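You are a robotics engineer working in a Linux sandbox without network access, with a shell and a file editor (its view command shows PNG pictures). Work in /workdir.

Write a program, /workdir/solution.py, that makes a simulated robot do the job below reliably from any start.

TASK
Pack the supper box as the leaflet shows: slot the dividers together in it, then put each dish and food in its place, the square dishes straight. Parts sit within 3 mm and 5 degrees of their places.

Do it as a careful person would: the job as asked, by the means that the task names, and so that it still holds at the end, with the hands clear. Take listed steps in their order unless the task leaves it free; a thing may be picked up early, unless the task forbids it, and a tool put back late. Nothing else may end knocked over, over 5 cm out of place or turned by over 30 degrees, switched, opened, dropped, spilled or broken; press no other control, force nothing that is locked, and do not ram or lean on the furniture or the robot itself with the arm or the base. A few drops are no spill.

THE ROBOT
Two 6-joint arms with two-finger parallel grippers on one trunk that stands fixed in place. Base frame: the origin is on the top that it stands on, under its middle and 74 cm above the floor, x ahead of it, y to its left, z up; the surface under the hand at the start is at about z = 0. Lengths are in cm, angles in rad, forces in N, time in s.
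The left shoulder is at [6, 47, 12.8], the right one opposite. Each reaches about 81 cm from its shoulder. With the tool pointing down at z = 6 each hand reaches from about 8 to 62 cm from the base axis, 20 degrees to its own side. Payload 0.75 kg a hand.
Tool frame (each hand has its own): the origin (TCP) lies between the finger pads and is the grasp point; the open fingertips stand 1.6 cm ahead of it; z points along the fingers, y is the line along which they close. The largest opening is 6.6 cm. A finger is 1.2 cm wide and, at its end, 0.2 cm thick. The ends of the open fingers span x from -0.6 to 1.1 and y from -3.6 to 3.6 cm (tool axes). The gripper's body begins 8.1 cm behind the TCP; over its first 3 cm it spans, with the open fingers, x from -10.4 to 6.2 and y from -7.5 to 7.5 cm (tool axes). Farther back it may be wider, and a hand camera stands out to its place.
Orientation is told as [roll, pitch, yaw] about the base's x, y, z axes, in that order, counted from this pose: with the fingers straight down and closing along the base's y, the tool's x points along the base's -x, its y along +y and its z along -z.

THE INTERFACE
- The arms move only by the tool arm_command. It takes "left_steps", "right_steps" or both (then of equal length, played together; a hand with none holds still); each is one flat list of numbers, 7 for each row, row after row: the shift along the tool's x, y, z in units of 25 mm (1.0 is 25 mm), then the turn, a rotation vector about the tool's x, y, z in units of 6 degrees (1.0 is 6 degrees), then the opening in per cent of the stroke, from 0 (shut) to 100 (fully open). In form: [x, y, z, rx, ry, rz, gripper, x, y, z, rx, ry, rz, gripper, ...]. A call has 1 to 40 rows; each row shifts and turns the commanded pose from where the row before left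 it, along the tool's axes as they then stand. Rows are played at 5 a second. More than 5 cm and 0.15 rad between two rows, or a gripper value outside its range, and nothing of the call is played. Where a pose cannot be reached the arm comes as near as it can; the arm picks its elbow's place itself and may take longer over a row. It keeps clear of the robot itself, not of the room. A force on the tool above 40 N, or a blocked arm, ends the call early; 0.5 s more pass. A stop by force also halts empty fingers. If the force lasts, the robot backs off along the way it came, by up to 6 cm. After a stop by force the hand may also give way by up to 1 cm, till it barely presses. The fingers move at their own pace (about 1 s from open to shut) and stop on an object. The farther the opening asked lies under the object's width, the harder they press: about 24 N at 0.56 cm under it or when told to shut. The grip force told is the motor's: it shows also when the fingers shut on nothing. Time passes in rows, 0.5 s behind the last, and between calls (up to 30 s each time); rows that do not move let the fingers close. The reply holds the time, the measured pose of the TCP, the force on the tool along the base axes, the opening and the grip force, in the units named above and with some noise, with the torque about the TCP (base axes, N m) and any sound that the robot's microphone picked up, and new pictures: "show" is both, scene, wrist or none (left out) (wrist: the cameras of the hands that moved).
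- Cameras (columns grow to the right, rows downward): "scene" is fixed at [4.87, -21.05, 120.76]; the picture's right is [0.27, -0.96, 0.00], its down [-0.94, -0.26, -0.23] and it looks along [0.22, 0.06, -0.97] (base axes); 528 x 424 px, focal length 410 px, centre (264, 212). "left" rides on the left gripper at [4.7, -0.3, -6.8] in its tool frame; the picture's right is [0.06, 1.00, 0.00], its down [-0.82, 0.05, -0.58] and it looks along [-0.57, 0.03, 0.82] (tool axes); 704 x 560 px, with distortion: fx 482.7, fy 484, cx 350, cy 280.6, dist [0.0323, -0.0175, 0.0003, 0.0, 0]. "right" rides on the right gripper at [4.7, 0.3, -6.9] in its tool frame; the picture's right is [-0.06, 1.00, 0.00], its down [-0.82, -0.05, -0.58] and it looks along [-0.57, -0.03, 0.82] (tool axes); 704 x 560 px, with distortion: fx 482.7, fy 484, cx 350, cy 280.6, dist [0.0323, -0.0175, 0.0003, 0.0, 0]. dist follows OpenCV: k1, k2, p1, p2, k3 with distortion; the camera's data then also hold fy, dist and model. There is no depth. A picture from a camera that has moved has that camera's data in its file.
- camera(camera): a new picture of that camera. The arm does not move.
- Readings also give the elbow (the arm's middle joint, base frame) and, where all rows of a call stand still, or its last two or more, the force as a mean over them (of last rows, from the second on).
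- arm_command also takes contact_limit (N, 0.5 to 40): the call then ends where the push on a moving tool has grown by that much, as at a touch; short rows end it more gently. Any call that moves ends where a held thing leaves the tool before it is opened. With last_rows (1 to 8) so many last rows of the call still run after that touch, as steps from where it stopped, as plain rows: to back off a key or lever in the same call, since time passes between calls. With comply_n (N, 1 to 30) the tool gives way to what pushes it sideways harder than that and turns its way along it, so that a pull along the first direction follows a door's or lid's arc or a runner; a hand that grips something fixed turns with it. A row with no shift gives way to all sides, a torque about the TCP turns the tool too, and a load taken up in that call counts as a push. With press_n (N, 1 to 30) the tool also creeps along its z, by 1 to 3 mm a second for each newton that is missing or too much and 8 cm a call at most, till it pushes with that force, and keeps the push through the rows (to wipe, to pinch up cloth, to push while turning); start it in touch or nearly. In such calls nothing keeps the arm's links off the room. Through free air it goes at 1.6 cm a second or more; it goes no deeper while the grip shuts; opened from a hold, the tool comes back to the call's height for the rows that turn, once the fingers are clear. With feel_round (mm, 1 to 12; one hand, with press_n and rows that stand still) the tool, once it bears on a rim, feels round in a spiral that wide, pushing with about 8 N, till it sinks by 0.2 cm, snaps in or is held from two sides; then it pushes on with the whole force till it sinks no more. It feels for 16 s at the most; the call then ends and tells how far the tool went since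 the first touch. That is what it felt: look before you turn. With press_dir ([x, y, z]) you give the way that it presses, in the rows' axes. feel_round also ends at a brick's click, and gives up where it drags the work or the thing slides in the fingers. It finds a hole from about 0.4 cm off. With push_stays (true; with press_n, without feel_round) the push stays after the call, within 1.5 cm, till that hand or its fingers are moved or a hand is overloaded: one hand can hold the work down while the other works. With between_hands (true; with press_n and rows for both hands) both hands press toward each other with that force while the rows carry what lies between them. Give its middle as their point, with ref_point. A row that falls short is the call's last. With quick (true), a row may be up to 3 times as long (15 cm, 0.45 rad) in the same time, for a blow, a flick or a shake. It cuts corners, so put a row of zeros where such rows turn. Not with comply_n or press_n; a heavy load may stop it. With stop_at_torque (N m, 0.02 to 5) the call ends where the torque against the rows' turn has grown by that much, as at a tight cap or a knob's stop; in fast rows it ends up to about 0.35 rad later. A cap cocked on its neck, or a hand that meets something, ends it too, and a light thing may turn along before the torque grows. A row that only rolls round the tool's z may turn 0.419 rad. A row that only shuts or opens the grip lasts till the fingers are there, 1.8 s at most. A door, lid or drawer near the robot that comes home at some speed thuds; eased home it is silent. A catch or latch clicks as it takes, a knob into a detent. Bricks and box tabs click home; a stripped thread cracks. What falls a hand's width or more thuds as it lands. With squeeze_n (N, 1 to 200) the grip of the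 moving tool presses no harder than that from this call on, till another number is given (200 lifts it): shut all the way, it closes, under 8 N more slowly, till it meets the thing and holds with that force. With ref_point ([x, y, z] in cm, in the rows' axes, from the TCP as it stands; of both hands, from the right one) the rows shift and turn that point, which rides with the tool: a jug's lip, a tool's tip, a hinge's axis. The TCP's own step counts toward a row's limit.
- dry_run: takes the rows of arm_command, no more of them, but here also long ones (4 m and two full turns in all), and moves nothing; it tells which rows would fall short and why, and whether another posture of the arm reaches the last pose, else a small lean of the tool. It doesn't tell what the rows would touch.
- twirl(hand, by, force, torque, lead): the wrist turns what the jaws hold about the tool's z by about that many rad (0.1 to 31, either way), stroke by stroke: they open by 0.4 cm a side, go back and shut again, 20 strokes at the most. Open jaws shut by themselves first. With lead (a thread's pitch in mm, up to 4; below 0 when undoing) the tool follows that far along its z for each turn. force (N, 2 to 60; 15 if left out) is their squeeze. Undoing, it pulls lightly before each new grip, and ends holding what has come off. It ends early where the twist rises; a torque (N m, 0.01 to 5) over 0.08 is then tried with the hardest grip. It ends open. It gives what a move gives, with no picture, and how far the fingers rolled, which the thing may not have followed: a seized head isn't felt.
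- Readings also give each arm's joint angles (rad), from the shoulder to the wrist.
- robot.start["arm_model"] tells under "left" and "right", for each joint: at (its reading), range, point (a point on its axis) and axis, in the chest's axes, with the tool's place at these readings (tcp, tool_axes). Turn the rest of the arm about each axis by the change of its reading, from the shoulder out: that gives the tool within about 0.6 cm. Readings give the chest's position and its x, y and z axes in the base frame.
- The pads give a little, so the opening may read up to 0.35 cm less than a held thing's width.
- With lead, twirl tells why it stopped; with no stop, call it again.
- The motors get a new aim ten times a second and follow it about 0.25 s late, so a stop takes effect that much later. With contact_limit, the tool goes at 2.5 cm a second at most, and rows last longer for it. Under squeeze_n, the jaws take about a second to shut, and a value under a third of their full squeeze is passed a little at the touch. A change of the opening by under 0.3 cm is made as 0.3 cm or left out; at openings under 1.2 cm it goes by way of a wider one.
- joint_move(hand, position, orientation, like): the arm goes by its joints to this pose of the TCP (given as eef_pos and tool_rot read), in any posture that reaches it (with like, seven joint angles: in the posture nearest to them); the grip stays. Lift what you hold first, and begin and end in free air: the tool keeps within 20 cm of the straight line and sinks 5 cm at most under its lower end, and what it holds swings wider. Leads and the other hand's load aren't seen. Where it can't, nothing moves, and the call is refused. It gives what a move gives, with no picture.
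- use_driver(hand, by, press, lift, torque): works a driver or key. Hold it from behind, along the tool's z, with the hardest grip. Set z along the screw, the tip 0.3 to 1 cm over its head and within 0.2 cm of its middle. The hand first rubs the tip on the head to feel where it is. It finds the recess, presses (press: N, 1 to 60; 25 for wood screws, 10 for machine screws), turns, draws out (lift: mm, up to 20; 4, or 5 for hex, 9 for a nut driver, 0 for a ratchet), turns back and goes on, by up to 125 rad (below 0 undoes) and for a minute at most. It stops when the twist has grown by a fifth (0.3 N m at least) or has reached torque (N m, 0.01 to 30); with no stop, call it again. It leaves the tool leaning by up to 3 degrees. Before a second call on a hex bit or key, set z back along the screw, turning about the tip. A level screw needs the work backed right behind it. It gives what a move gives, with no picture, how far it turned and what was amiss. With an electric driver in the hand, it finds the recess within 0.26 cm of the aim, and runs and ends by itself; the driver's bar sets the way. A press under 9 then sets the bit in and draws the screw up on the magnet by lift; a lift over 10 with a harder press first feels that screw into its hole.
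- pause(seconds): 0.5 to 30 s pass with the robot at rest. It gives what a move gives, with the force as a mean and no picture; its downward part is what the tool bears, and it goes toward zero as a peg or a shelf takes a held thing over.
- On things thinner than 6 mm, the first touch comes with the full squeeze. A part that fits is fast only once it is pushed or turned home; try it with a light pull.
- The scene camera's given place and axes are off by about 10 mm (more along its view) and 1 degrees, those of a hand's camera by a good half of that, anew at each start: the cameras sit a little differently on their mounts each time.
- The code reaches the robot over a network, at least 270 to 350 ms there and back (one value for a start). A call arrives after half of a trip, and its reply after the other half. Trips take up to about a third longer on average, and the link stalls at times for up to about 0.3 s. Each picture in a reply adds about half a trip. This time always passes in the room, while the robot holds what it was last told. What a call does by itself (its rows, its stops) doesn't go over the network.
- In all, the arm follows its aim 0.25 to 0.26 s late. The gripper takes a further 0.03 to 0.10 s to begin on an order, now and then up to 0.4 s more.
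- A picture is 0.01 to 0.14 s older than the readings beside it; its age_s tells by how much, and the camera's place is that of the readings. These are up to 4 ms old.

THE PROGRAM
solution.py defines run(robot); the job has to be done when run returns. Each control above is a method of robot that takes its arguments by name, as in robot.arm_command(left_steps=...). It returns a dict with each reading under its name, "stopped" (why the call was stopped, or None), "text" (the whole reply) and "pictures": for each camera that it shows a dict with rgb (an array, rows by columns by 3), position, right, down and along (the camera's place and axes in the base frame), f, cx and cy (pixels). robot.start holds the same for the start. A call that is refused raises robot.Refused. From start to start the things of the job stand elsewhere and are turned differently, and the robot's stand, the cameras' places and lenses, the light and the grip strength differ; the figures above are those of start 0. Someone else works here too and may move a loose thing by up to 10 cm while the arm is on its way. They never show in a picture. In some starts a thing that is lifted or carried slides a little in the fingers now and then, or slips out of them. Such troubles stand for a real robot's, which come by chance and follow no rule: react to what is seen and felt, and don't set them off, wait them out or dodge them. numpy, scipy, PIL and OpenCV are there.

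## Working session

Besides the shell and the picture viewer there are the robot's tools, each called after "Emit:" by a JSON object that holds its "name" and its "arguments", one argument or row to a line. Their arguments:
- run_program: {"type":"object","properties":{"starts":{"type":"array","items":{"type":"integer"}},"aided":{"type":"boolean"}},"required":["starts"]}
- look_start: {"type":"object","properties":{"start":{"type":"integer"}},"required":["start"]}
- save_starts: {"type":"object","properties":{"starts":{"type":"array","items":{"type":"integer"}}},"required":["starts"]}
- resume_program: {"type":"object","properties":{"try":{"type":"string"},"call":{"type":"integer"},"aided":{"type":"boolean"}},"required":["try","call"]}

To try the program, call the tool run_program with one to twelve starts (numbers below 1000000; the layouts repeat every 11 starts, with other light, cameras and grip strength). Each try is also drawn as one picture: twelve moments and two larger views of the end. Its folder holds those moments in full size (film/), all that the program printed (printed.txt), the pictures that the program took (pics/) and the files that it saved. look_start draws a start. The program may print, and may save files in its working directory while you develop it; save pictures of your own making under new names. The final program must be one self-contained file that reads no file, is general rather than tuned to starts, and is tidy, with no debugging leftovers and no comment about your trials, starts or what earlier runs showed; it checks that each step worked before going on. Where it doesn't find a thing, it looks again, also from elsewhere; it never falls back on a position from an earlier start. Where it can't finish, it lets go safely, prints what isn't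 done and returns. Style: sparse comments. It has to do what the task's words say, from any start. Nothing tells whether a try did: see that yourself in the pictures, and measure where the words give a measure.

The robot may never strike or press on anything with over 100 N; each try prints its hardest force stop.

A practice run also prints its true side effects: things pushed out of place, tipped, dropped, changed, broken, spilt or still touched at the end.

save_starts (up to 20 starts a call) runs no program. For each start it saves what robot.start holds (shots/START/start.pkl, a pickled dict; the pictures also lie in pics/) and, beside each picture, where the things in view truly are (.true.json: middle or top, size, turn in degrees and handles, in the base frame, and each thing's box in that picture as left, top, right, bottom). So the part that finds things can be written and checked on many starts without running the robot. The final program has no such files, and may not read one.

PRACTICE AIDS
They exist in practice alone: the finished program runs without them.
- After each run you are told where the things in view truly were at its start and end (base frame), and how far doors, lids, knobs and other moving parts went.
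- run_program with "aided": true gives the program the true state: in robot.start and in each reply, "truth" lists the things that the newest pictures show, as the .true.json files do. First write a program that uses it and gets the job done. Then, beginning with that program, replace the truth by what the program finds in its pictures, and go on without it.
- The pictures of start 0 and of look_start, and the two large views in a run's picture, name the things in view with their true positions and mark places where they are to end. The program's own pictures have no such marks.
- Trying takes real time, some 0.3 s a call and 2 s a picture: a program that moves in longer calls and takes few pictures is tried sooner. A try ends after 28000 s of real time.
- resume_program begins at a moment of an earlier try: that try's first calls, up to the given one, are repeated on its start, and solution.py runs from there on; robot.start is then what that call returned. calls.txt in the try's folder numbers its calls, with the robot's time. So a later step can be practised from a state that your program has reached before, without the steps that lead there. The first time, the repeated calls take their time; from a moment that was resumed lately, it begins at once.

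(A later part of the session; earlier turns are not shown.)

```bash
cd /workdir; cat src/80_packer.py src/90_run.py; cat dev/offline.py; cat w/bright.py
```

```text
class Packer(Finder):
    """Moves the things to their places."""

    def effort(self, arm, tools, widths, thing):
        """The cost of each tool pose (inf where it is barred) and the gap around the hand there."""
        costs, blocks = strain(arm, tools), self.obstacles(thing)
        gaps = np.full(costs.shape, -1.0)
        for width in np.unique(widths):
            chosen = np.isfinite(costs) & (widths == width)
            if chosen.any():
                points, radii = hand_balls(width + 0.4, fine=True)
                points = moved(tools[chosen], points)
                near = [part for part in blocks if distance_to([part], points[:, 0]) < 20]
                joints = arm.solve(tools[chosen])
                leeway = np.minimum(self.leeway(*arm.balls(joints)), reserve(joints) - 0.3)
                free = ((points[..., 2] - radii).min(-1) > 0.05) & (leeway > 0.1)
                gaps[chosen] = np.where(free, distance_to(near, points, radii), -1)
                costs[chosen] += np.maximum(2 - leeway, 0) ** 2
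        costs += 4 * np.maximum(0.8 - gaps, 0) ** 2 + 15 * np.maximum(0.1 - gaps, 0)
        return np.where(gaps > -0.18, costs, np.inf), gaps

    def onward(self, thing):
        """The cost of getting a thing to its place for each arm and way to grip it, and that of a detour."""
        tools = self.box @ thing.drop @ thing.place @ thing.grips
        costs = np.array([self.effort(arm, tools, thing.widths[:, None], thing)[0].min(1) for arm in self.arms])
        aside = np.abs(thing.grips[:, 0, 0, 3]) > 3
        costs[:, aside] = np.inf
        best = (costs + thing.fees).min(1, keepdims=True)
        if np.isinf(best).all():
            raise Trouble(f'the place of the {thing.kind.name} is out of reach')
        # A divider passes from hand to hand only if one of them holds it off its middle.
        passed = np.minimum(best[::-1] + 5, best + 10)
        detours = np.where(aside, passed, passed[::-1] + 5) if thing.divider else best.min() + 2.5
        return dict(zip(self.arms, thing.fees + np.minimum(costs, detours))), np.max(detours)

    def above(self, arm, tool):
        centres, radii = arm.balls(arm.solve(tool))
        return shift(z=max(TRAVEL_HEIGHT + 0.6 - (centres[:, 2] - radii).min(), 0)) @ tool

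    def stuck(self, arm):
        return arm.held and self.slotted(arm.held, arm.load()).any()

    def rise(self, arm):
        """Lifts a hand, unless that would lift the box."""
        tool = self.above(arm, arm.tool())
        if tool[2, 3] > arm.tool()[2, 3] + 0.5 and not self.stuck(arm):
            arm.slide(tool, learn=0)

    def choose(self, thing):
        """The arm, grip, width and opening that promise most; None if no grip fits."""
        options = []
        for arm, onward in self.onward(thing)[0].items():
            costs = self.effort(arm, thing.pose @ thing.grips, thing.widths[:, None], thing)[0]
            costs += onward[:, None] + self.random.uniform(0, 0.3 + (thing.balks + self.doubts) / 2, costs.shape)
            way, spin = cheapest(costs)
            options.append((costs[way, spin], arm, thing.grips[way, spin], thing.widths[way]))
        cost, arm, grip, width = min(options, key=first)
        note('choose', thing.kind.name, [option[0] for option in options], arm.name, lean(thing.pose @ grip @ UPSIDE_DOWN) / DEG, grip[:3, 3], width)
        if np.isinf(cost):
            return None
        wider = np.linspace(0, 1.6, 17)
        gaps = self.effort(arm, np.array([thing.pose @ grip] * len(wider)), width + wider, thing)[1]
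        return arm, grip, width, min(width + 0.4 + wider[gaps > np.minimum(gaps[0], wider / 2) - 0.03].max(), FULL_OPENING)

    def take(self, arm, thing, pose, grip, width, standoff, doubt=0.4):
        """From the standoff, looks at a thing once more, goes in and grips it."""
        kind, view = thing.kind, self.masked(self.snap(arm), thing)
        along, yaw = (0.1, 0.008) if thing.divider else (doubt, doubt / kind.radius)
        spread = [along, doubt, 0.05, 0.01, 0.01, yaw]
        fits = [kind.fit([view], pose @ shift(y=across), spread, (30, 14, 6, 3, 3), self.obstacles(thing), 0, level(pose))
                for across in ((0, 0.4, -0.4) if thing.divider else (0,))]
        seen, share = max(fits, key=lambda fit: fit[1] * kind.colouring([view], fit[0]))
        note('take', kind, view, share, kind.colouring([view], seen), seen, offset(pose, seen))
        if share < (0.7 if kind.colouring([view], seen) < 0.3 else 0.4):
            # What other views keep confirming is in the end taken on their word.
            thing.balks, seen = thing.balks + 1, pose
            if thing.balks % 4:
                raise Trouble(f'the {kind.name} was not where it had been')
        if doubt < 0.1 or not kind.period:
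            seen = shift(*(seen - pose)[:3, 3] * (doubt > 0.1)) @ pose
        arm.settle(standoff @ seen @ grip, np.eye(4), corners((1, width, 0)), 0.15)
        arm.nudge(seen @ grip, 3)
        arm.set_jaws(0, thing.squeeze)
        note('gripped', arm.opening, width, offset(seen @ grip, arm.tool()))
        if not 0.75 * width - 0.25 < arm.opening < width + 0.5:
            thing.balks += 1
            arm.set_jaws(min(width + 1.5, FULL_OPENING))
            raise Trouble(f'the {kind.name} was not gripped well')
        # The pads centre the thing along their closing line only.
        arm.hold = shift(*offset(arm.tool(), seen @ grip)[:3] * [1, 0, 1]) @ inverse(grip)
        arm.held, arm.width, thing.pose = thing, width, None

    def pick(self, thing):
        thing.sure, boxed, choice = False, self.in_box(thing.pose), self.choose(thing)
        if not choice and boxed and thing.kind.hollow and lean(thing.pose) < 15 * DEG:
            return self.tow(thing)
        if not choice:
            raise Trouble(f'the {thing.kind.name} is out of reach')
        arm, grip, width, opening = choice
        miss = (thing.pose - self.target(thing))[:3, 3] * [1, 1, 0]
        self.park(self.other(arm))
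        arm.jaws = opening
        self.travel(arm, arm.solve(self.above(arm, thing.pose @ grip)))
        pose = self.as_read(self.snap(arm), thing.pose) if boxed else thing.pose
        standoff = shift(z=moved(pose, thing.kind.points)[:, 2].max() + 1 - (pose @ grip)[2, 3])
        arm.slide(standoff @ pose @ grip)
        self.take(arm, thing, pose, grip, width, standoff, 0.08 if boxed else 0.4)
        # After a second near miss, the next aim allows for it.
        thing.bias = thing.bias + 0.6 * miss * (thing.tries > 1 and length(miss) < 0.6)
        if boxed and thing.divider and not self.stuck(arm):
            self.draw_out(arm)
        self.rise(arm)

    def release(self, arm, gap):
        thing = arm.held
        arm.held, thing.pose = None, arm.load()
        thing.tries += self.in_box(thing.pose) and not thing.divider
        arm.set_jaws(min(arm.width + 0.4 + np.clip(gap, 0, 1), FULL_OPENING))

    def gauge(self, arm):
        """Measures with an arm's own camera how a thing sits in its hand; returns the picture."""
        kind, view, tool = arm.held.kind, self.snap(arm), arm.tool()
        squashed = tool @ np.diag([1, min((arm.opening + 0.2) / arm.width, 1), 1, 1]) @ arm.hold
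        fits = [kind.fit([view], squashed, [0.3, 0.1, 0.2, 0.02, 0.1, 0.03], reaches + (10, 5, 3, 3), play=0, frame=tool)
                for reaches in ((40, 20), (10,))]
        seen, share = max(fits, key=lambda fit: fit[1] - 0.5 * length(offset(squashed, fit[0])[3:]))
        seen = seen @ inverse(squashed) @ arm.load()
        note('gauge', kind, view, share, seen, (inverse(arm.tool()) @ seen - arm.hold)[:3, 3], offset(arm.load(), seen)[3:] / DEG)
        if share > 0.4:
            arm.hold = inverse(tool) @ seen
        return view

    def watch(self, arm):
        """Measures with the other arm's camera how a thing sits in the hand, in which it may have swung."""
        kind, pose = arm.held.kind, arm.load()
        views = self.inspect(moved(pose, kind.hull), 20 + 0.3 * kind.size[0], [self.other(arm)], [])
        for swing in sorted(range(-120, 121, 6), key=abs) if views else ():
            start = arm.tool() @ turn(Y, swing * DEG) @ arm.hold
            seen, share = kind.fit(views, start, [0.5, 0.5, 0.4, 0.05, 0.05, 0.03], (30, 14, 6, 3, 3), play=0.1)
            if share > (0.6 if swing else 0.4):
                note('watch', kind, views, share, swing, seen, offset(pose, seen)[:3], offset(pose, seen)[3:] / DEG)
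                if arm.held.divider and kind.notched(views, seen @ UPSIDE_DOWN) > kind.notched(views, seen) + 10:
                    seen = seen @ UPSIDE_DOWN
                arm.hold = inverse(arm.tool()) @ seen
                if length(offset(pose, seen)[3:]) > 12 * DEG:
                    raise Trouble(f'the {kind.name} has turned in the hand')
                return

    def spot_check(self, arm, roll=0.01):
        """Measures with the other arm's camera where a held divider is over the box; tells whether it was as expected."""
        thing, views, tools, share = arm.held, [], [], 0
        for view in self.flanks(self.other(arm), thing, arm.load()):
            views, tools = views + [view], tools + [arm.tool()]
            if len(views) > 1:
                tool = tools[len(tools) // 2]
                seen, share, ends = thing.kind.fit_held(views, tool, arm.hold, roll, self.obstacles(thing))
                if len(views) > 3 and ends > 1:
                    break
        if share < 0.5:
            raise Trouble(f'the {thing.kind.name} cannot be seen in the hand')
        slip = moved(inverse(tool @ arm.hold) @ seen, thing.ends) - thing.ends
        note('watch', thing.kind, views, share, ends, len(views), seen, slip)
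        arm.hold = inverse(tool) @ self.follow_box(views) @ seen
        return ends > 1 and (np.abs(slip) < [0.15, 0.15, 0.4]).all()

    def vantage(self, arm, tool):
        """A pose at or beside a tool pose from which the hand's camera sees the box, past the load, in both directions."""
        steps = grid(*[np.arange(-9, 10, 3)] * 2)
        tools, eye = np.array([shift(*step) @ tool for step in steps]), arm.mount[None, :3, 3]
        fingers, worth, joints = finger_mask(arm, arm.opening, 10), 16, arm.solve(tools)
        for line in BOX_LINES:
            points = moved(inverse(tools) @ self.box, line)
            hidden = (marked(fingers, project(arm.lens, moved(inverse(arm.mount), points))) | (length(points - eye) > 26)
                      | blocked([(arm.hold, arm.held.kind.size / 2 + 0.2)], eye, points))
            worth = np.minimum(worth, (~hidden).sum(1))
        good = within_limits(joints) & (self.room(arm, joints) > 0) & (np.abs(joints - arm.solve(tool)).max(1) < 0.5)
        best = np.argmax((worth + self.random.uniform(0, 4 * self.doubts, len(steps))) * good - 0.5 * length(steps))
        note('vantage', steps[best], worth[best], worth[24])
        return tools[best]

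    def put(self, arm, place, gap):
        thing, kind = arm.held, arm.held.kind
        self.park(self.other(arm))
        over = self.above(arm, place @ inverse(arm.hold))
        self.travel(arm, arm.solve(self.vantage(arm, over) if self.in_box(place) else over))
        aim = self.as_read(self.gauge(arm), place)
        arm.slide(over, shift(z=BOX_HEIGHT + 0.7 - kind.foot(aim)) @ aim @ inverse(arm.hold))
        arm.settle(shift(z=0.4) @ aim, arm.hold, corners(kind.size * [0.7, 0.7, 0]), [0.07, 0.07, 0.2])
        arm.nudge(aim @ inverse(arm.hold), 2)
        note('put', offset(aim, arm.load()))
        self.release(arm, gap - 0.3)
        thing.pose = place
        self.rise(arm)

    def insert(self, arm, place):
        """Holds a divider level over its slots, lines it up by sight and lets it slip into them between the fingers."""
        thing, hover = arm.held, place @ shift(z=SLOT_DEPTH + 0.65)
        points, slack = np.vstack([thing.ends, [0, 0, 1.8]]), np.array([[0.04, 0.04, 0.25]] * 2 + [[9, 0.12, 9]])
        self.travel(arm, arm.solve(self.above(arm, shift(z=1) @ self.box @ hover @ inverse(arm.hold))))
        arm.relax()
        hold = arm.hold
        self.spot_check(arm)
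        if length(offset(hold, arm.hold)[3:]) > 8 * DEG:
            raise Trouble(f'the {thing.kind.name} has turned in the hand')
        arm.settle(self.box @ hover, arm.hold, thing.ends, [0.15, 0.2, 0.2])
        arm.relax()
        for _ in range(5):
            arm.trim(self.box @ hover, arm.hold, points, 2 * slack)
            if self.spot_check(arm) & arm.trim(self.box @ hover, arm.hold, points, slack):
                break
        note('ends', 'before', moved(inverse(self.box @ place) @ arm.load(), thing.ends) - [0, 0, SLOT_DEPTH / 2])
        arm.set_jaws(1.3)
        arm.hold = inverse(arm.tool()) @ shift(z=-1) @ arm.load()
        self.work_in(arm)

    def work_in(self, arm):
        """Grips a divider anew and pushes it down if both its ends are in their slots, else takes it out again."""
        thing = arm.held
        self.spot_check(arm, 0.05)
        pose, tool = arm.load(), arm.tool()
        inside = self.slotted(thing, pose)
        note('ends', 'after', moved(inverse(self.box @ thing.place) @ pose, thing.ends) - [0, 0, SLOT_DEPTH / 2], inside)
        _, across, height = (inverse(pose) @ tool)[:3, 3]
        arm.nudge(shift(*pose[:3, :3] @ [0, -across, min(0.6 * inside.all() - height, 0)]) @ tool, 2)
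        arm.set_jaws(0)
        arm.hold = inverse(arm.tool()) @ pose
        if inside.all():
            home = arm.tool()[2, 3] - (pose - thing.place)[2, 3] - 0.3
            arm.press(home if thing.kind is LONG_DIVIDER else SLOT_TOP + 0.4, 22)
            arm.relax()
            self.release(arm, 1)
        elif inside.any():
            self.draw_out(arm)
        self.rise(arm)

    def draw_out(self, arm):
        """Lifts a divider, lower end out of its slot, while the other hand holds the box down."""
        pose, helper = arm.load(), self.other(arm)
        spots = [flat(x, 9.3 * way, 0, BOX_HEIGHT) for x in (-10, -7, -4.6, 0, 4.6, 7, 10) for way in (1, -1)]
        spots = self.box @ (spots + [flat(13.8 * way, y, np.pi / 2, BOX_HEIGHT) for y in (-5, 0, 5) for way in (1, -1)])
        levers = moved(inverse(level(pose)), spots[:, :3, 3])[:, 1]
        _, tool = self.come_over([helper], spots, (levers / 3) ** 2, None)
        helper.settle(shift(z=0.6) @ tool, np.eye(4), np.zeros((1, 3)), 0.15)
        helper.slide(shift(z=-0.2) @ tool, learn=0)
        helper.press(tool[2, 3] - 1, 22)
        lifted = shift(z=0.6) @ arm.tool()
        away = shift(*level(pose)[:3, 0] * np.sign(pose[2, 0]) * 2.6 * self.stuck(arm)) @ lifted
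        arm.slide(lifted, away, self.above(arm, shift(z=2) @ away), pace=0.4, learn=0)
        self.rise(helper)

    def come_over(self, arms, spots, fees, thing, opening=FULL_OPENING):
        """Brings an arm over one of the spots, closing along its x; returns the arm and the tool pose at the spot."""
        # Tilted fingertips bear with their lower corners.
        tools = spots[:, None] @ [pointing(yaw * DEG, tilt * DEG) @ shift(np.clip(-tilt / 65, -0.45, 0.45))
                                  for yaw in (90, -90) for tilt in range(-45, 46, 5)]
        costs = np.array([self.effort(arm, shift(z=0.5) @ tools, opening, thing)[0] for arm in arms])
        costs += 10 * (1 + tools[..., 2, 2]) + np.reshape(fees, (-1, 1)) + self.random.uniform(0, self.doubts / 2, costs.shape)
        if len(arms) == 1:
            rooms = np.min([self.room(arms[0], arms[0].solve(shift(z=up) @ tools), 0) for up in (0, 5)], 0)
            costs += np.where(rooms > 0, np.maximum(3 - rooms, 0), np.inf)
        which, *best = cheapest(costs)
        arm, tool = arms[which], tools[tuple(best)]
        note('over', costs.min(), arm.name, lean(tool @ UPSIDE_DOWN) / DEG, inverse(self.box) @ tool)
        if np.isinf(costs.min()):
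            raise Trouble('the place to push on is out of reach')
        self.park(self.other(arm))
        arm.jaws = FULL_OPENING
        self.travel(arm, arm.solve(shift(z=2.5) @ self.above(arm, tool)))
        return arm, self.as_read(self.snap(arm), tool)

    def seat(self, thing):
        """Pushes a divider home with both fingertips on its edge, where it stands highest."""
        place = self.box @ thing.place
        slope = thing.pose[2, 0] * np.sign(thing.pose[:3, 0] @ place[:3, 0])
        along = np.clip(slope * thing.ends[1, 0] ** 2, -3.2, 3.2)
        proud = thing.pose[2, 3] - place[2, 3] + slope * along + abs(slope) * FULL_OPENING / 2
        note('seat', along, proud)
        thing.sure, thing.tries = False, thing.tries + 1
        arm, tool = self.come_over(self.arms, place[None] @ shift(along, 0, SLOT_DEPTH / 2), 0, thing)
        arm.settle(shift(z=proud + 0.7) @ tool, np.eye(4), corners((0, FULL_OPENING, 0)), 0.15)
        arm.slide(shift(z=proud - 0.2) @ tool, learn=0)
        arm.press(tool[2, 3] - 0.8, min(18 + 4 * thing.tries, 30))
        thing.pose = shift(z=np.clip(arm.tool()[2, 3] - tool[2, 3], 0, SLOT_DEPTH - 0.5)) @ self.box @ thing.place
        self.rise(arm)

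    def tow(self, thing):
        """With the shut fingers inside it, draws a dish away from the walls of its compartment."""
        step = min(((self.box @ other.place - thing.pose)[:3, 3] * [1, 1, 0] for other in self.things[3:]), key=length)
        spots = level(thing.pose) @ thing.spins @ shift(z=BOX_FLOOR + DISH_FLOOR)
        arm, tool = self.come_over(self.arms, spots, -10 * np.abs(spots[:, :3, 0] @ step), thing, 0)
        tool, way = shift(z=0.5) @ tool, tool[:3, 1] @ step
        wall = tool @ shift(y=way + np.copysign(thing.kind.size[0] / 2 - 0.8, way))
        note('tow', thing.kind.name, step, way)
        arm.set_jaws(0)
        arm.slide(shift(z=3.5) @ tool)
        arm.settle(tool, np.eye(4), np.zeros((1, 3)), 0.15)
        arm.slide(wall, pace=0.3, learn=0)
        arm.nudge(wall, 2)
        note('towed', offset(wall, arm.tool()))
        arm.slide(tool @ shift(y=way), learn=0)
        thing.pose = shift(*way * tool[:3, 1]) @ thing.pose
        self.rise(arm)

    def relay(self, arm):
        """A free place on the table from which a thing gets on best, and the gap there; None if there is none."""
        thing = arm.held
        spots = self.random.uniform([8, -45, -np.pi], [58, 45, np.pi], (1500, 3))
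        poses = np.array([flat(*spot, thing.kind.size[2] / 2) for spot in spots])
        blocks = self.obstacles(thing) + self.surroundings()
        poses = poses[distance_to(blocks, poses[:, None, :3, 3]) > thing.kind.radius + 2.5]
        poses = poses[np.isfinite(strain(arm, poses @ inverse(arm.hold)))][:150]
        costs, gaps = self.effort(arm, poses @ inverse(arm.hold), arm.width, thing)
        costs += np.min([(strain(other, poses[:, None, None] @ thing.grips).min(2) + onward).min(1)
                         for other, onward in self.onward(thing)[0].items()], 0)
        note('relay', len(poses), costs.min(initial=np.inf))
        return (poses[costs.argmin()], gaps[costs.argmin()]) if np.isfinite(costs).any() else None

    def meeting(self, giver):
        """The giver's joints, and a grip and width for the other hand, for a handover in the air."""
        thing, taker = giver.held, self.other(giver)
        mine, radii = hand_balls(giver.opening + 1)
        theirs = moved(giver.hold @ thing.grips, np.array([hand_balls(width + 2)[0] for width in thing.widths])[:, None])
        apart = np.min([(length(theirs - centre) - radii - radius).min(-1) for centre, radius in zip(mine, radii)], 0)
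        fees = self.onward(thing)[0][taker][:, None] + np.maximum(3 - apart, 0) + np.where(apart > 1, 0, np.inf)
        ways, spins = np.unravel_index(np.argsort(fees, None)[:40], fees.shape)
        poses = np.array([shift(*self.random.uniform([18, -20, 14], [45, 20, 32])) @ turn(Z, self.random.uniform(0, 2 * np.pi))
                          @ motion(np.r_[0, 0, 0, self.random.normal(0, self.random.choice([0.1, 1]), 3)]) for _ in range(3000)])
        joints = giver.solve(poses @ inverse(giver.hold))
        poses, joints = poses[within_limits(joints)], joints[within_limits(joints)]
        tools = poses[:, None] @ thing.grips[ways, spins]
        reaches = taker.solve(np.array([tools, tools @ shift(z=-8)]))
        costs = np.where(within_limits(reaches).all(0), stiffness(reaches).sum(0), np.inf)
        costs += fees[ways, spins] + (2 * stiffness(joints) + 1 - poses[:, 2, 2])[:, None]
        for k, j in zip(*np.unravel_index(np.argsort(costs, None)[:300], costs.shape)):
            if (np.isfinite(costs[k, j]) and self.room(taker, reaches[1, k, j], mate=joints[k]) > 1
                    and self.room(giver, joints[k], mate=reaches[1, k, j]) > 1):
                note('meeting', costs[k, j], apart[ways[j], spins[j]], poses[k][:3, 3], lean(poses[k]) / DEG)
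                return joints[k], thing.grips[ways[j], spins[j]], thing.widths[ways[j]]
        raise Trouble(f'the {thing.kind.name} cannot be handed over')

    def hand_over(self, giver):
        thing, taker = giver.held, self.other(giver)
        joints, grip, width = self.meeting(giver)
        self.park(taker)
        self.travel(giver, joints)
        self.watch(giver)
        pose, taker.jaws = giver.load(), min(width + 2.2, FULL_OPENING)
        tool = pose @ grip
        self.travel(taker, taker.solve(tool @ shift(z=-8)))
        standoff = shift(*-(1 - moved(inverse(grip), thing.kind.points)[:, 2].min().clip(-3, 0)) * tool[:3, 2])
        taker.slide(standoff @ tool)
        self.take(taker, thing, pose, grip, width, standoff)
        self.release(giver, 1)
        thing.pose = None
        giver.slide(giver.tool() @ shift(z=-7), learn=0)

    def deliver(self, arm):
        """Takes what an arm holds to its place, or passes it on."""
        thing = arm.held
        places = shift(*-thing.bias) @ self.target(thing) @ thing.spins
        costs, gaps = self.effort(arm, thing.drop @ places @ inverse(arm.hold), arm.width, thing)
        best = costs.argmin()
        note('deliver', thing.kind.name, arm.name, costs[best], gaps[best])
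        if costs[best] < self.onward(thing)[1] + 1 and not (thing.divider and abs(inverse(arm.hold)[0, 3]) > 3):
            return self.insert(arm, thing.place @ thing.spins[best]) if thing.divider else self.put(arm, places[best], gaps[best])
        spot = None if thing.divider else self.relay(arm)
        if not spot and not thing.divider and np.isfinite(costs[best]):
            spot = places[best], gaps[best]
        return self.put(arm, *spot) if spot else self.hand_over(arm)

    def recover(self):
        """Notes a lost load and lifts the hands."""
        for arm in self.arms:
            if arm.held:
                arm.set_jaws(0, arm.held.squeeze)
                if arm.opening < 0.3 * arm.width:
                    thing, pose = arm.held, level(arm.load())
                    arm.held, thing.pose = None, thing.kind.resting(pose, 0)
            try:
                self.rise(arm)
            except Trouble as trouble:
                print(f'Lifting the hand: {trouble}.')

    def pack(self, thing):
        """Works on a thing until it is seen in its place; tells whether it needed a touch."""
        tries, thing.sure, thing.done = thing.tries, thing.sure and not thing.done, False
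        twin, self.doubts = self.things[2], 0
        for _ in range(30):
            note('step', self, thing)
            try:
                holders = [arm for arm in self.arms if arm.held]
                if holders:
                    (self.work_in if self.stuck(holders[0]) else self.deliver)(holders[0])
                elif not thing.sure:
                    self.locate(thing)
                elif self.in_place(thing):
                    thing.done = True
                    return thing.tries > tries
                elif self.slotted(thing, thing.pose).all():
                    self.seat(thing)
                elif thing is self.things[1] and twin.pose is not None and lean(thing.pose) > lean(twin.pose) + 0.3:
                    thing.pose, twin.pose, thing.sure = twin.pose, thing.pose, False
                else:
                    self.pick(thing)
            except MISHAPS as trouble:
                print(f'Packing the {thing.kind.name}: {trouble}.')
                self.recover()
        raise Trouble(f'the {thing.kind.name} is not in its place')

    def pack_all(self):
        """Packs everything, then goes over it again until nothing needs a touch."""
        for thing in self.things:
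            self.pack(thing)
        for _ in range(3):
            for thing in self.things:
                thing.tries += 1
            if not any([self.pack(thing) for thing in self.things if not thing.divider]):
                break

    def let_go(self, arm):
        """Sets down what an arm still holds and folds it away."""
        self.rise(arm)
        if arm.held:
            spot = None if self.stuck(arm) else self.relay(arm)
            if spot:
                self.put(arm, *spot)
            else:
                arm.press(0, 8)
                arm.relax()
                self.release(arm, 1)
                self.rise(arm)
        self.park(arm)


def run(robot):
    packer = Packer(robot)
    try:
        packer.take_stock()
        packer.pack_all()
        print('The supper box is packed.')
    except MISHAPS as trouble:
        print(f'Giving up: {trouble}. Not in place:', ', '.join(thing.kind.name for thing in packer.things if not thing.done))
    for arm in packer.arms:
        try:
            packer.let_go(arm)
        except MISHAPS as trouble:
            print(f'The {arm.name} arm is not folded away: {trouble}.')
"""rebuild views and calibration from the pictures of an unlogged run"""
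import sys,pickle,glob,json,os; sys.path.insert(0,'/workdir/dev')
import sol; from sol import *
import harness,show
from mont import mont
np.set_printoptions(precision=2,suppress=True,linewidth=220)
class Run:
    def __init__(s,name):
        s.name=name; st=name.split('start')[1]
        r=type('R',(),{})(); r.start=pickle.load(open('/workdir/shots/%s/start.pkl'%st,'rb')); s.p=Packer(r)
        s.files={int(os.path.basename(f).split('_')[0]):f for f in glob.glob('/workdir/runs/%s/pics/*.png'%name) if not os.path.basename(f).startswith('000')}
    def view(s,n,opening=6.6):
        f=s.files[n]; arm=s.p.arms['right' in os.path.basename(f)]; j=json.load(open(f[:-3]+'json'))
        cam=shift(*j['position']); cam[:3,:3]=Rotation.from_matrix(np.c_[j['right'],j['down'],j['along']]).as_matrix()
        arm.tcp=cam@inverse(arm.given_mount)@inverse(TIP); arm.joints=joints_for(inverse(arm.shoulder)@arm.tcp); arm.opening=opening
        v=View(arm,cv2.imread(f)[...,::-1].copy()); v.n=n; return v
    def calibrate(s):
        p=s.p; N=sorted(s.files); views=[s.view(n) for n in N[:6]]; sightings=[]
        fingers={a:measure_fingers([v for v in views if v.arm is a]) for a in p.arms}; p.box=spot_box(views)
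        for arm,ns in zip(p.arms[::-1],(N[6:16],N[16:26])):
            own=[]
            for n in ns:
                v=s.view(n); assert v.arm is arm; views.append(v); own+=filter(None,[sight_box(v,p.box)]); p.box=adjust([arm],p.box,own,fingers) if own else p.box
            sightings+=own; fingers[arm]=measure_fingers([v for v in views if v.arm is arm]); balance([v for v in views if v.arm is arm])
        p.box=adjust(p.arms,p.box,sightings,fingers)
        p.box=min(p.box,p.box@turn(Z,np.pi),key=p.awkwardness)
        leaflet,share=spot_leaflet(views); p.furniture=carried(leaflet,LEAFLET_STAND)+PANTRY_CORNERS
        print('box',p.box[:2,3],heading(p.box)/DEG,'misfit',max(np.median(np.abs(m.misses(inverse(v.camera)@p.box))) for v,m in sightings),'leaflet',leaflet[:2,3],share)
        for a in p.arms: print(a.name,a.errors[:6]/DEG,a.errors[6:9],a.errors[9:12]/DEG,a.errors[12:15],a.errors[15:]/DEG)
"""stock-taking on logged pictures with the right camera brightened"""
import sys,glob,pickle; sys.path.insert(0,'/workdir/dev')
import sol; from sol import *
import harness; from rec import load,unpack
np.set_printoptions(precision=2,suppress=True,linewidth=220)
import re
for d in sorted(glob.glob('/workdir/runs/060_*'))[int(sys.argv[1]):6:2]:
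    L=load(d+'/rec.pkl'); r=type('R',(),{})(); r.start=pickle.load(open(d+'/start.pkl','rb'))
    c0=min(int(f.split('/')[-1][:-4]) for f in glob.glob(d+'/ck/*.pkl'))
    for level_g in (0,190,208):
        p=Packer(r); harness.restore(p,pickle.load(open(d+'/ck/%d.pkl'%c0,'rb')))
        def view(k):
            rep=unpack(L[k][2]); arm=p.arms['right' in rep['pictures']]; arm.read(rep); f=level_g*g0[arm.name]/.733 if level_g else 1
            return View(arm,np.uint8(np.clip(rep['pictures'][arm.name]['rgb']*f,0,255)))
        g0={a.name:a.gain[1] for a in p.arms}; P=[k for k in range(1,c0+1) if L[k][2]['pictures']]
        V=[view(k) for k in P[:26]]
        for a in p.arms: balance([v for v in V if v.arm is a])
        out=[]
        for l in open(d+'/log.txt'):
            m=re.match(r'(\d+) \S+ \S+ examine ([a-z ]+) (\S+) <',l)
            if not m or int(m.group(1))>c0: continue
            t=[t for t in p.things if t.kind.name==m.group(2)][0]
            W=[view(k) for k in [k for k in P if k<=int(m.group(1))][-2:]]
            out.append('%s %.2f'%(t.kind.name[:5],t.kind.confirm(W,t.pose,p.obstacles(t))[0]))
        print(d[-3:],level_g,'clip %.2f'%np.mean([(v.rgb[:250,:,0]>252).mean() for v in V]),*out)
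```

```bash
cd /workdir; cat runs/065_start141/printed.txt | head -40; ls runs/065_start141/pics | grep png | wc -l; ls w/*.py -t | head -8; cat w/end065.txt | head -3; cat runs/065_start140/printed.txt
```

```text
Packing the salmon: the salmon was not found.
Packing the radish: the radish was not found.
Packing the radish: the radish was not found.
Packing the radish: the radish was not found.
Packing the radish: the radish was not found.
Packing the radish: the radish was not found.
Packing the radish: the radish was not found.
Packing the radish: the radish was not found.
Packing the radish: the radish was not found.
Packing the radish: the radish was not found.
Packing the radish: the radish was not found.
Packing the radish: the radish was not found.
Packing the radish: the radish was not found.
Packing the radish: the radish was not found.
Packing the radish: the radish was not found.
Packing the radish: the radish was not found.
Packing the radish: the radish was not found.
Packing the radish: the radish was not found.
Packing the radish: the radish was not found.
Packing the radish: the radish was not found.
Packing the radish: the radish was not found.
Packing the radish: the radish was not found.
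Packing the radish: the radish was not found.
Giving up: the radish is not in its place. Not in place: radish, bean sweet, soy pot, rice cake
714
w/bright.py
w/r141b.py
w/r141.py
w/solution_065.py
w/r129.py
w/pottest.py
w/r133d.py
w/sweep.py
140: 23.1 7.3 2.2 -6|23.1 7.3 2.4 -6|27.6 6.8 2.4 84|18.6 7.8 2.5 84|14.5 12.9 1.9 -57|23.6 11.8 1.5 -97|32.8 10.8 1.5 -97|14.5 12.9 2.7 -152|23.6 11.8 2.3 -6|32.8 10.8 2.3 -6|13.4 3.7 2.5 30|22.6 2.6 3.1 10|31.9 1.8 2.2 130
142: 31.4 -14.4 2.2 -32|31.3 -14.4 2.4 -32|27.5 -12.0 2.4 -122|35.2 -16.8 2.4 58|36.7 -23.4 1.9 -90|29.0 -18.2 1.5 148|21.0 -13.5 1.5 58|36.7 -23.2 2.7 -151|29.1 -18.3 2.3 148|21.1 -13.4 2.3 147|41.6 -15.4 2.5 24|33.9 -10.5 3.1 -141|26.1 -5.4 2.2 -92
143: 37.5 -14.8 2.2 -67|37.6 -14.8 2.4 -67|35.8 -10.6 2.4 -157|39.3 -19.0 2.4 23|36.8 -25.1 1.9 -140|33.2 -16.7 1.5 113|29.7 -8.1 1.5 113|36.8 -25.1 2.7 -168|33.2 -16.7 2.3 113|29.7 -8.1 2.3 -67|45.3 -21.6 2.5 -57|41.8 -12.9 3.1 -150|38.3 -4.5 2.2 -173
Packing the long divider: the left arm was stopped (stopped in row 8 (left hand): the held thing left the tool; the commanded pose is now the measured one).
Packing the salmon: the salmon was not found.
The supper box is packed.
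```

```bash
cd /workdir; for f in $(ls w/*.py -t | head -5 | tail -4); do echo "== $f"; head -c 1800 $f; done; cat dev/mont.py
```

```text
== w/r141b.py
import sys; sys.path.insert(0,"/workdir/dev")
from offline import *
R=Run('065_start141'); R.calibrate(); p=R.p
for t in p.things[:9]: t.pose=p.box@t.place; t.sure=True; t.done=True
t=p.things[8]; t.pose=None; t.tries=1; t.searches=1; t.done=False
def inspect(points,distance,arms,blocks):
    print('arms',[a.name for a in arms],'can look',[(lambda j,c,s:int(((s.mean(1)>.9)&(p.room(a,j,mate=PARKED)>.5)).sum()))(*p.viewpoints(a,points,(distance,distance+8),(60,90),blocks+p.furniture)) for a in arms])
    return [R.view(n) for n in (762,764)]
p.inspect=inspect; p.locate(t); print(t.sure,p.miss(t))
== w/r141.py
import sys; sys.path.insert(0,"/workdir/dev")
from offline import *
R=Run('065_start141'); R.calibrate(); p=R.p
print([a.gain*255 for a in p.arms])
for t in p.things[:9]: t.pose=p.box@t.place; t.sure=True; t.done=True
for k,pairs in ((7,[(663,665),(671,673),(684,686),(727,729),(731,733)]),(8,[(762,764),(789,791)])):
    t=p.things[k]; kind=t.kind
    for pair in pairs:
        V=[R.view(n) for n in pair]
        for v in V: p.anchor(v)
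        B=p.obstacles(t); pose,share=kind.fit(V,t.pose,[1,1,0.06,0.01,0.01,0.3],(9,5,3,3),B)
        px=V[0].pixels((pose@shift(z=kind.size[2]/2))[None,:3,3])[0].astype(int)
        print(kind.name,pair,'share %.2f colouring %.2f contrast %.2f'%(share,kind.colouring(V,pose,B),kind.contrast(V,pose,np.zeros((1,3)),blocks=B)[0]),offset(t.pose,pose)[:3],'top rgb',np.median(V[0].rgb[px[1]-8:px[1]+8,px[0]-8:px[0]+8],(0,1)))
== w/solution_065.py
"""Packs the supper box: dividers, then dishes, then foods, as the leaflet shows.

Each arm first calibrates its joints and its camera on the rim of the box. Things are then
found by colour, located by fitting their outlines, and checked after they are put down.
Lengths are in cm, angles in rad, poses are 4 x 4 matrices; the table top is z = 0.
"""
import functools
import itertools
from dataclasses import dataclass

import cv2
import numpy as np
from scipy.spatial.transform import Rotation

DEG = np.pi / 180
X, Y, Z = range(3)


class Trouble(Exception):
    """A step did not work out."""


# A picture that shows nothing of what is sought can leave a fit without data.
MISHAPS = Trouble, ValueError, IndexError, cv2.error


# ---------------------------------------------------------------- geometry

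def first(pair):
    return pair[0]


def shift(x=0.0, y=0.0, z=0.0):
    pose = np.eye(4)
    pose[:3, 3] = x, y, z
    return pose


def turn(axis, angle):
    """Rotation about a coordinate axis, for one angle or an array of them."""
    i, j = (axis + 1) % 3, (axis + 2) % 3
    pose = np.zeros(np.shape(angle) + (4, 4))
    pose[..., axis, axis] = pose[..., 3, 3] = 1
    pose[..., i, i] = pose[..., j, j] = np.cos(angle)
    pose[..., j, i] = np.sin(angle)
    pose[..., i, j] = -pose[..., j, i]
    return pose


def motion(step):
    """The pose of a shift and a rotation vector."""
    pose = shift(*step[:3])
    pose[:3, :3] = cv2.Rodrigues(np.array(step[3:], float))[0]
    return pose


def jumbled(poses, spread, random):
    """The poses, each shifted and turned at random along its own axes."""
    steps = random.normal(size=(len(poses), 6)) * spread
    poses = poses @ turn(Z, steps[:, 5]) @ turn(Y, steps[:, 4]) @ turn(X, steps[:, 3])
    poses[:, :3, 3] = moved(poses, s== w/r129.py
import sys; sys.path.insert(0,"/workdir/dev")
from offline import *
R=Run('061_start129'); R.calibrate(); p=R.p
b=p.box@shift(0,0,0); b=shift(1.9,4.6)@b@turn(Z,1*DEG); 
views=[R.view(n) for n in (768,770,830,832)]
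p.box,sh,_=refine(b,[2,2,0,0,0,.1],(45,25,12,6,3,3),[(v,v.camera) for v in views],match_box,0.1); print(p.box[:2,3],heading(p.box)/DEG,sh)
for t in p.things[:10]: t.pose=p.box@t.place; t.sure=True; t.done=True
pot=p.things[10]; p.find_box=lambda:None
def nt(tag,*a):
    if tag=='anchor': print('   anchor',a[0].n,'%.2f'%a[1],a[2],a[3])
    if tag=='gauge': print('  gauge %.2f'%a[2],a[4],a[5])
    if tag=='vantage': print('  vantage',*a)
sol.note=nt
for c in (787,798,808,818):
    view=R.view(c,3.62); arm=view.arm; tool=arm.tool(); G=pot.grips[:9,0]; g=G[np.argmin(np.abs(G[:,2,0]-tool[2,0]))]
    arm.held,arm.hold,arm.width=pot,inverse(g),3.75; p.snap=lambda a:view; p.gauge(arm)
    try: p.anchor(view)
    except Trouble: pass
    print(c,(inverse(p.box)@arm.load())[:3,3])
    t=arm.tool(); t[:2,3]+=(p.box@pot.place-arm.load())[:2,3]; p.vantage(arm,t)
import sys,cv2,numpy as np,os
def mont(files,out,cols=3,scale=1.0,rot=False):
    ims=[]
    for f in files:
        im=cv2.imread(f) if isinstance(f,str) else f
        if rot: im=im[::-1,::-1].copy()
        if scale!=1: im=cv2.resize(im,None,fx=scale,fy=scale,interpolation=cv2.INTER_AREA if scale<1 else cv2.INTER_CUBIC)
        if isinstance(f,str): cv2.putText(im,os.path.basename(f)[:-4],(4,16),0,.5,(0,255,0),1)
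        ims.append(im)
    H=max(i.shape[0] for i in ims);W=max(i.shape[1] for i in ims)
    rows=(len(ims)+cols-1)//cols
    o=np.zeros((rows*H,cols*W,3),np.uint8)
    for k,im in enumerate(ims): o[k//cols*H:k//cols*H+im.shape[0],k%cols*W:k%cols*W+im.shape[1]]=im
    cv2.imwrite(out,o)
if __name__=='__main__':
    mont(sys.argv[4:],sys.argv[1],int(sys.argv[2]),float(sys.argv[3].rstrip('r')),sys.argv[3].endswith('r'))
```

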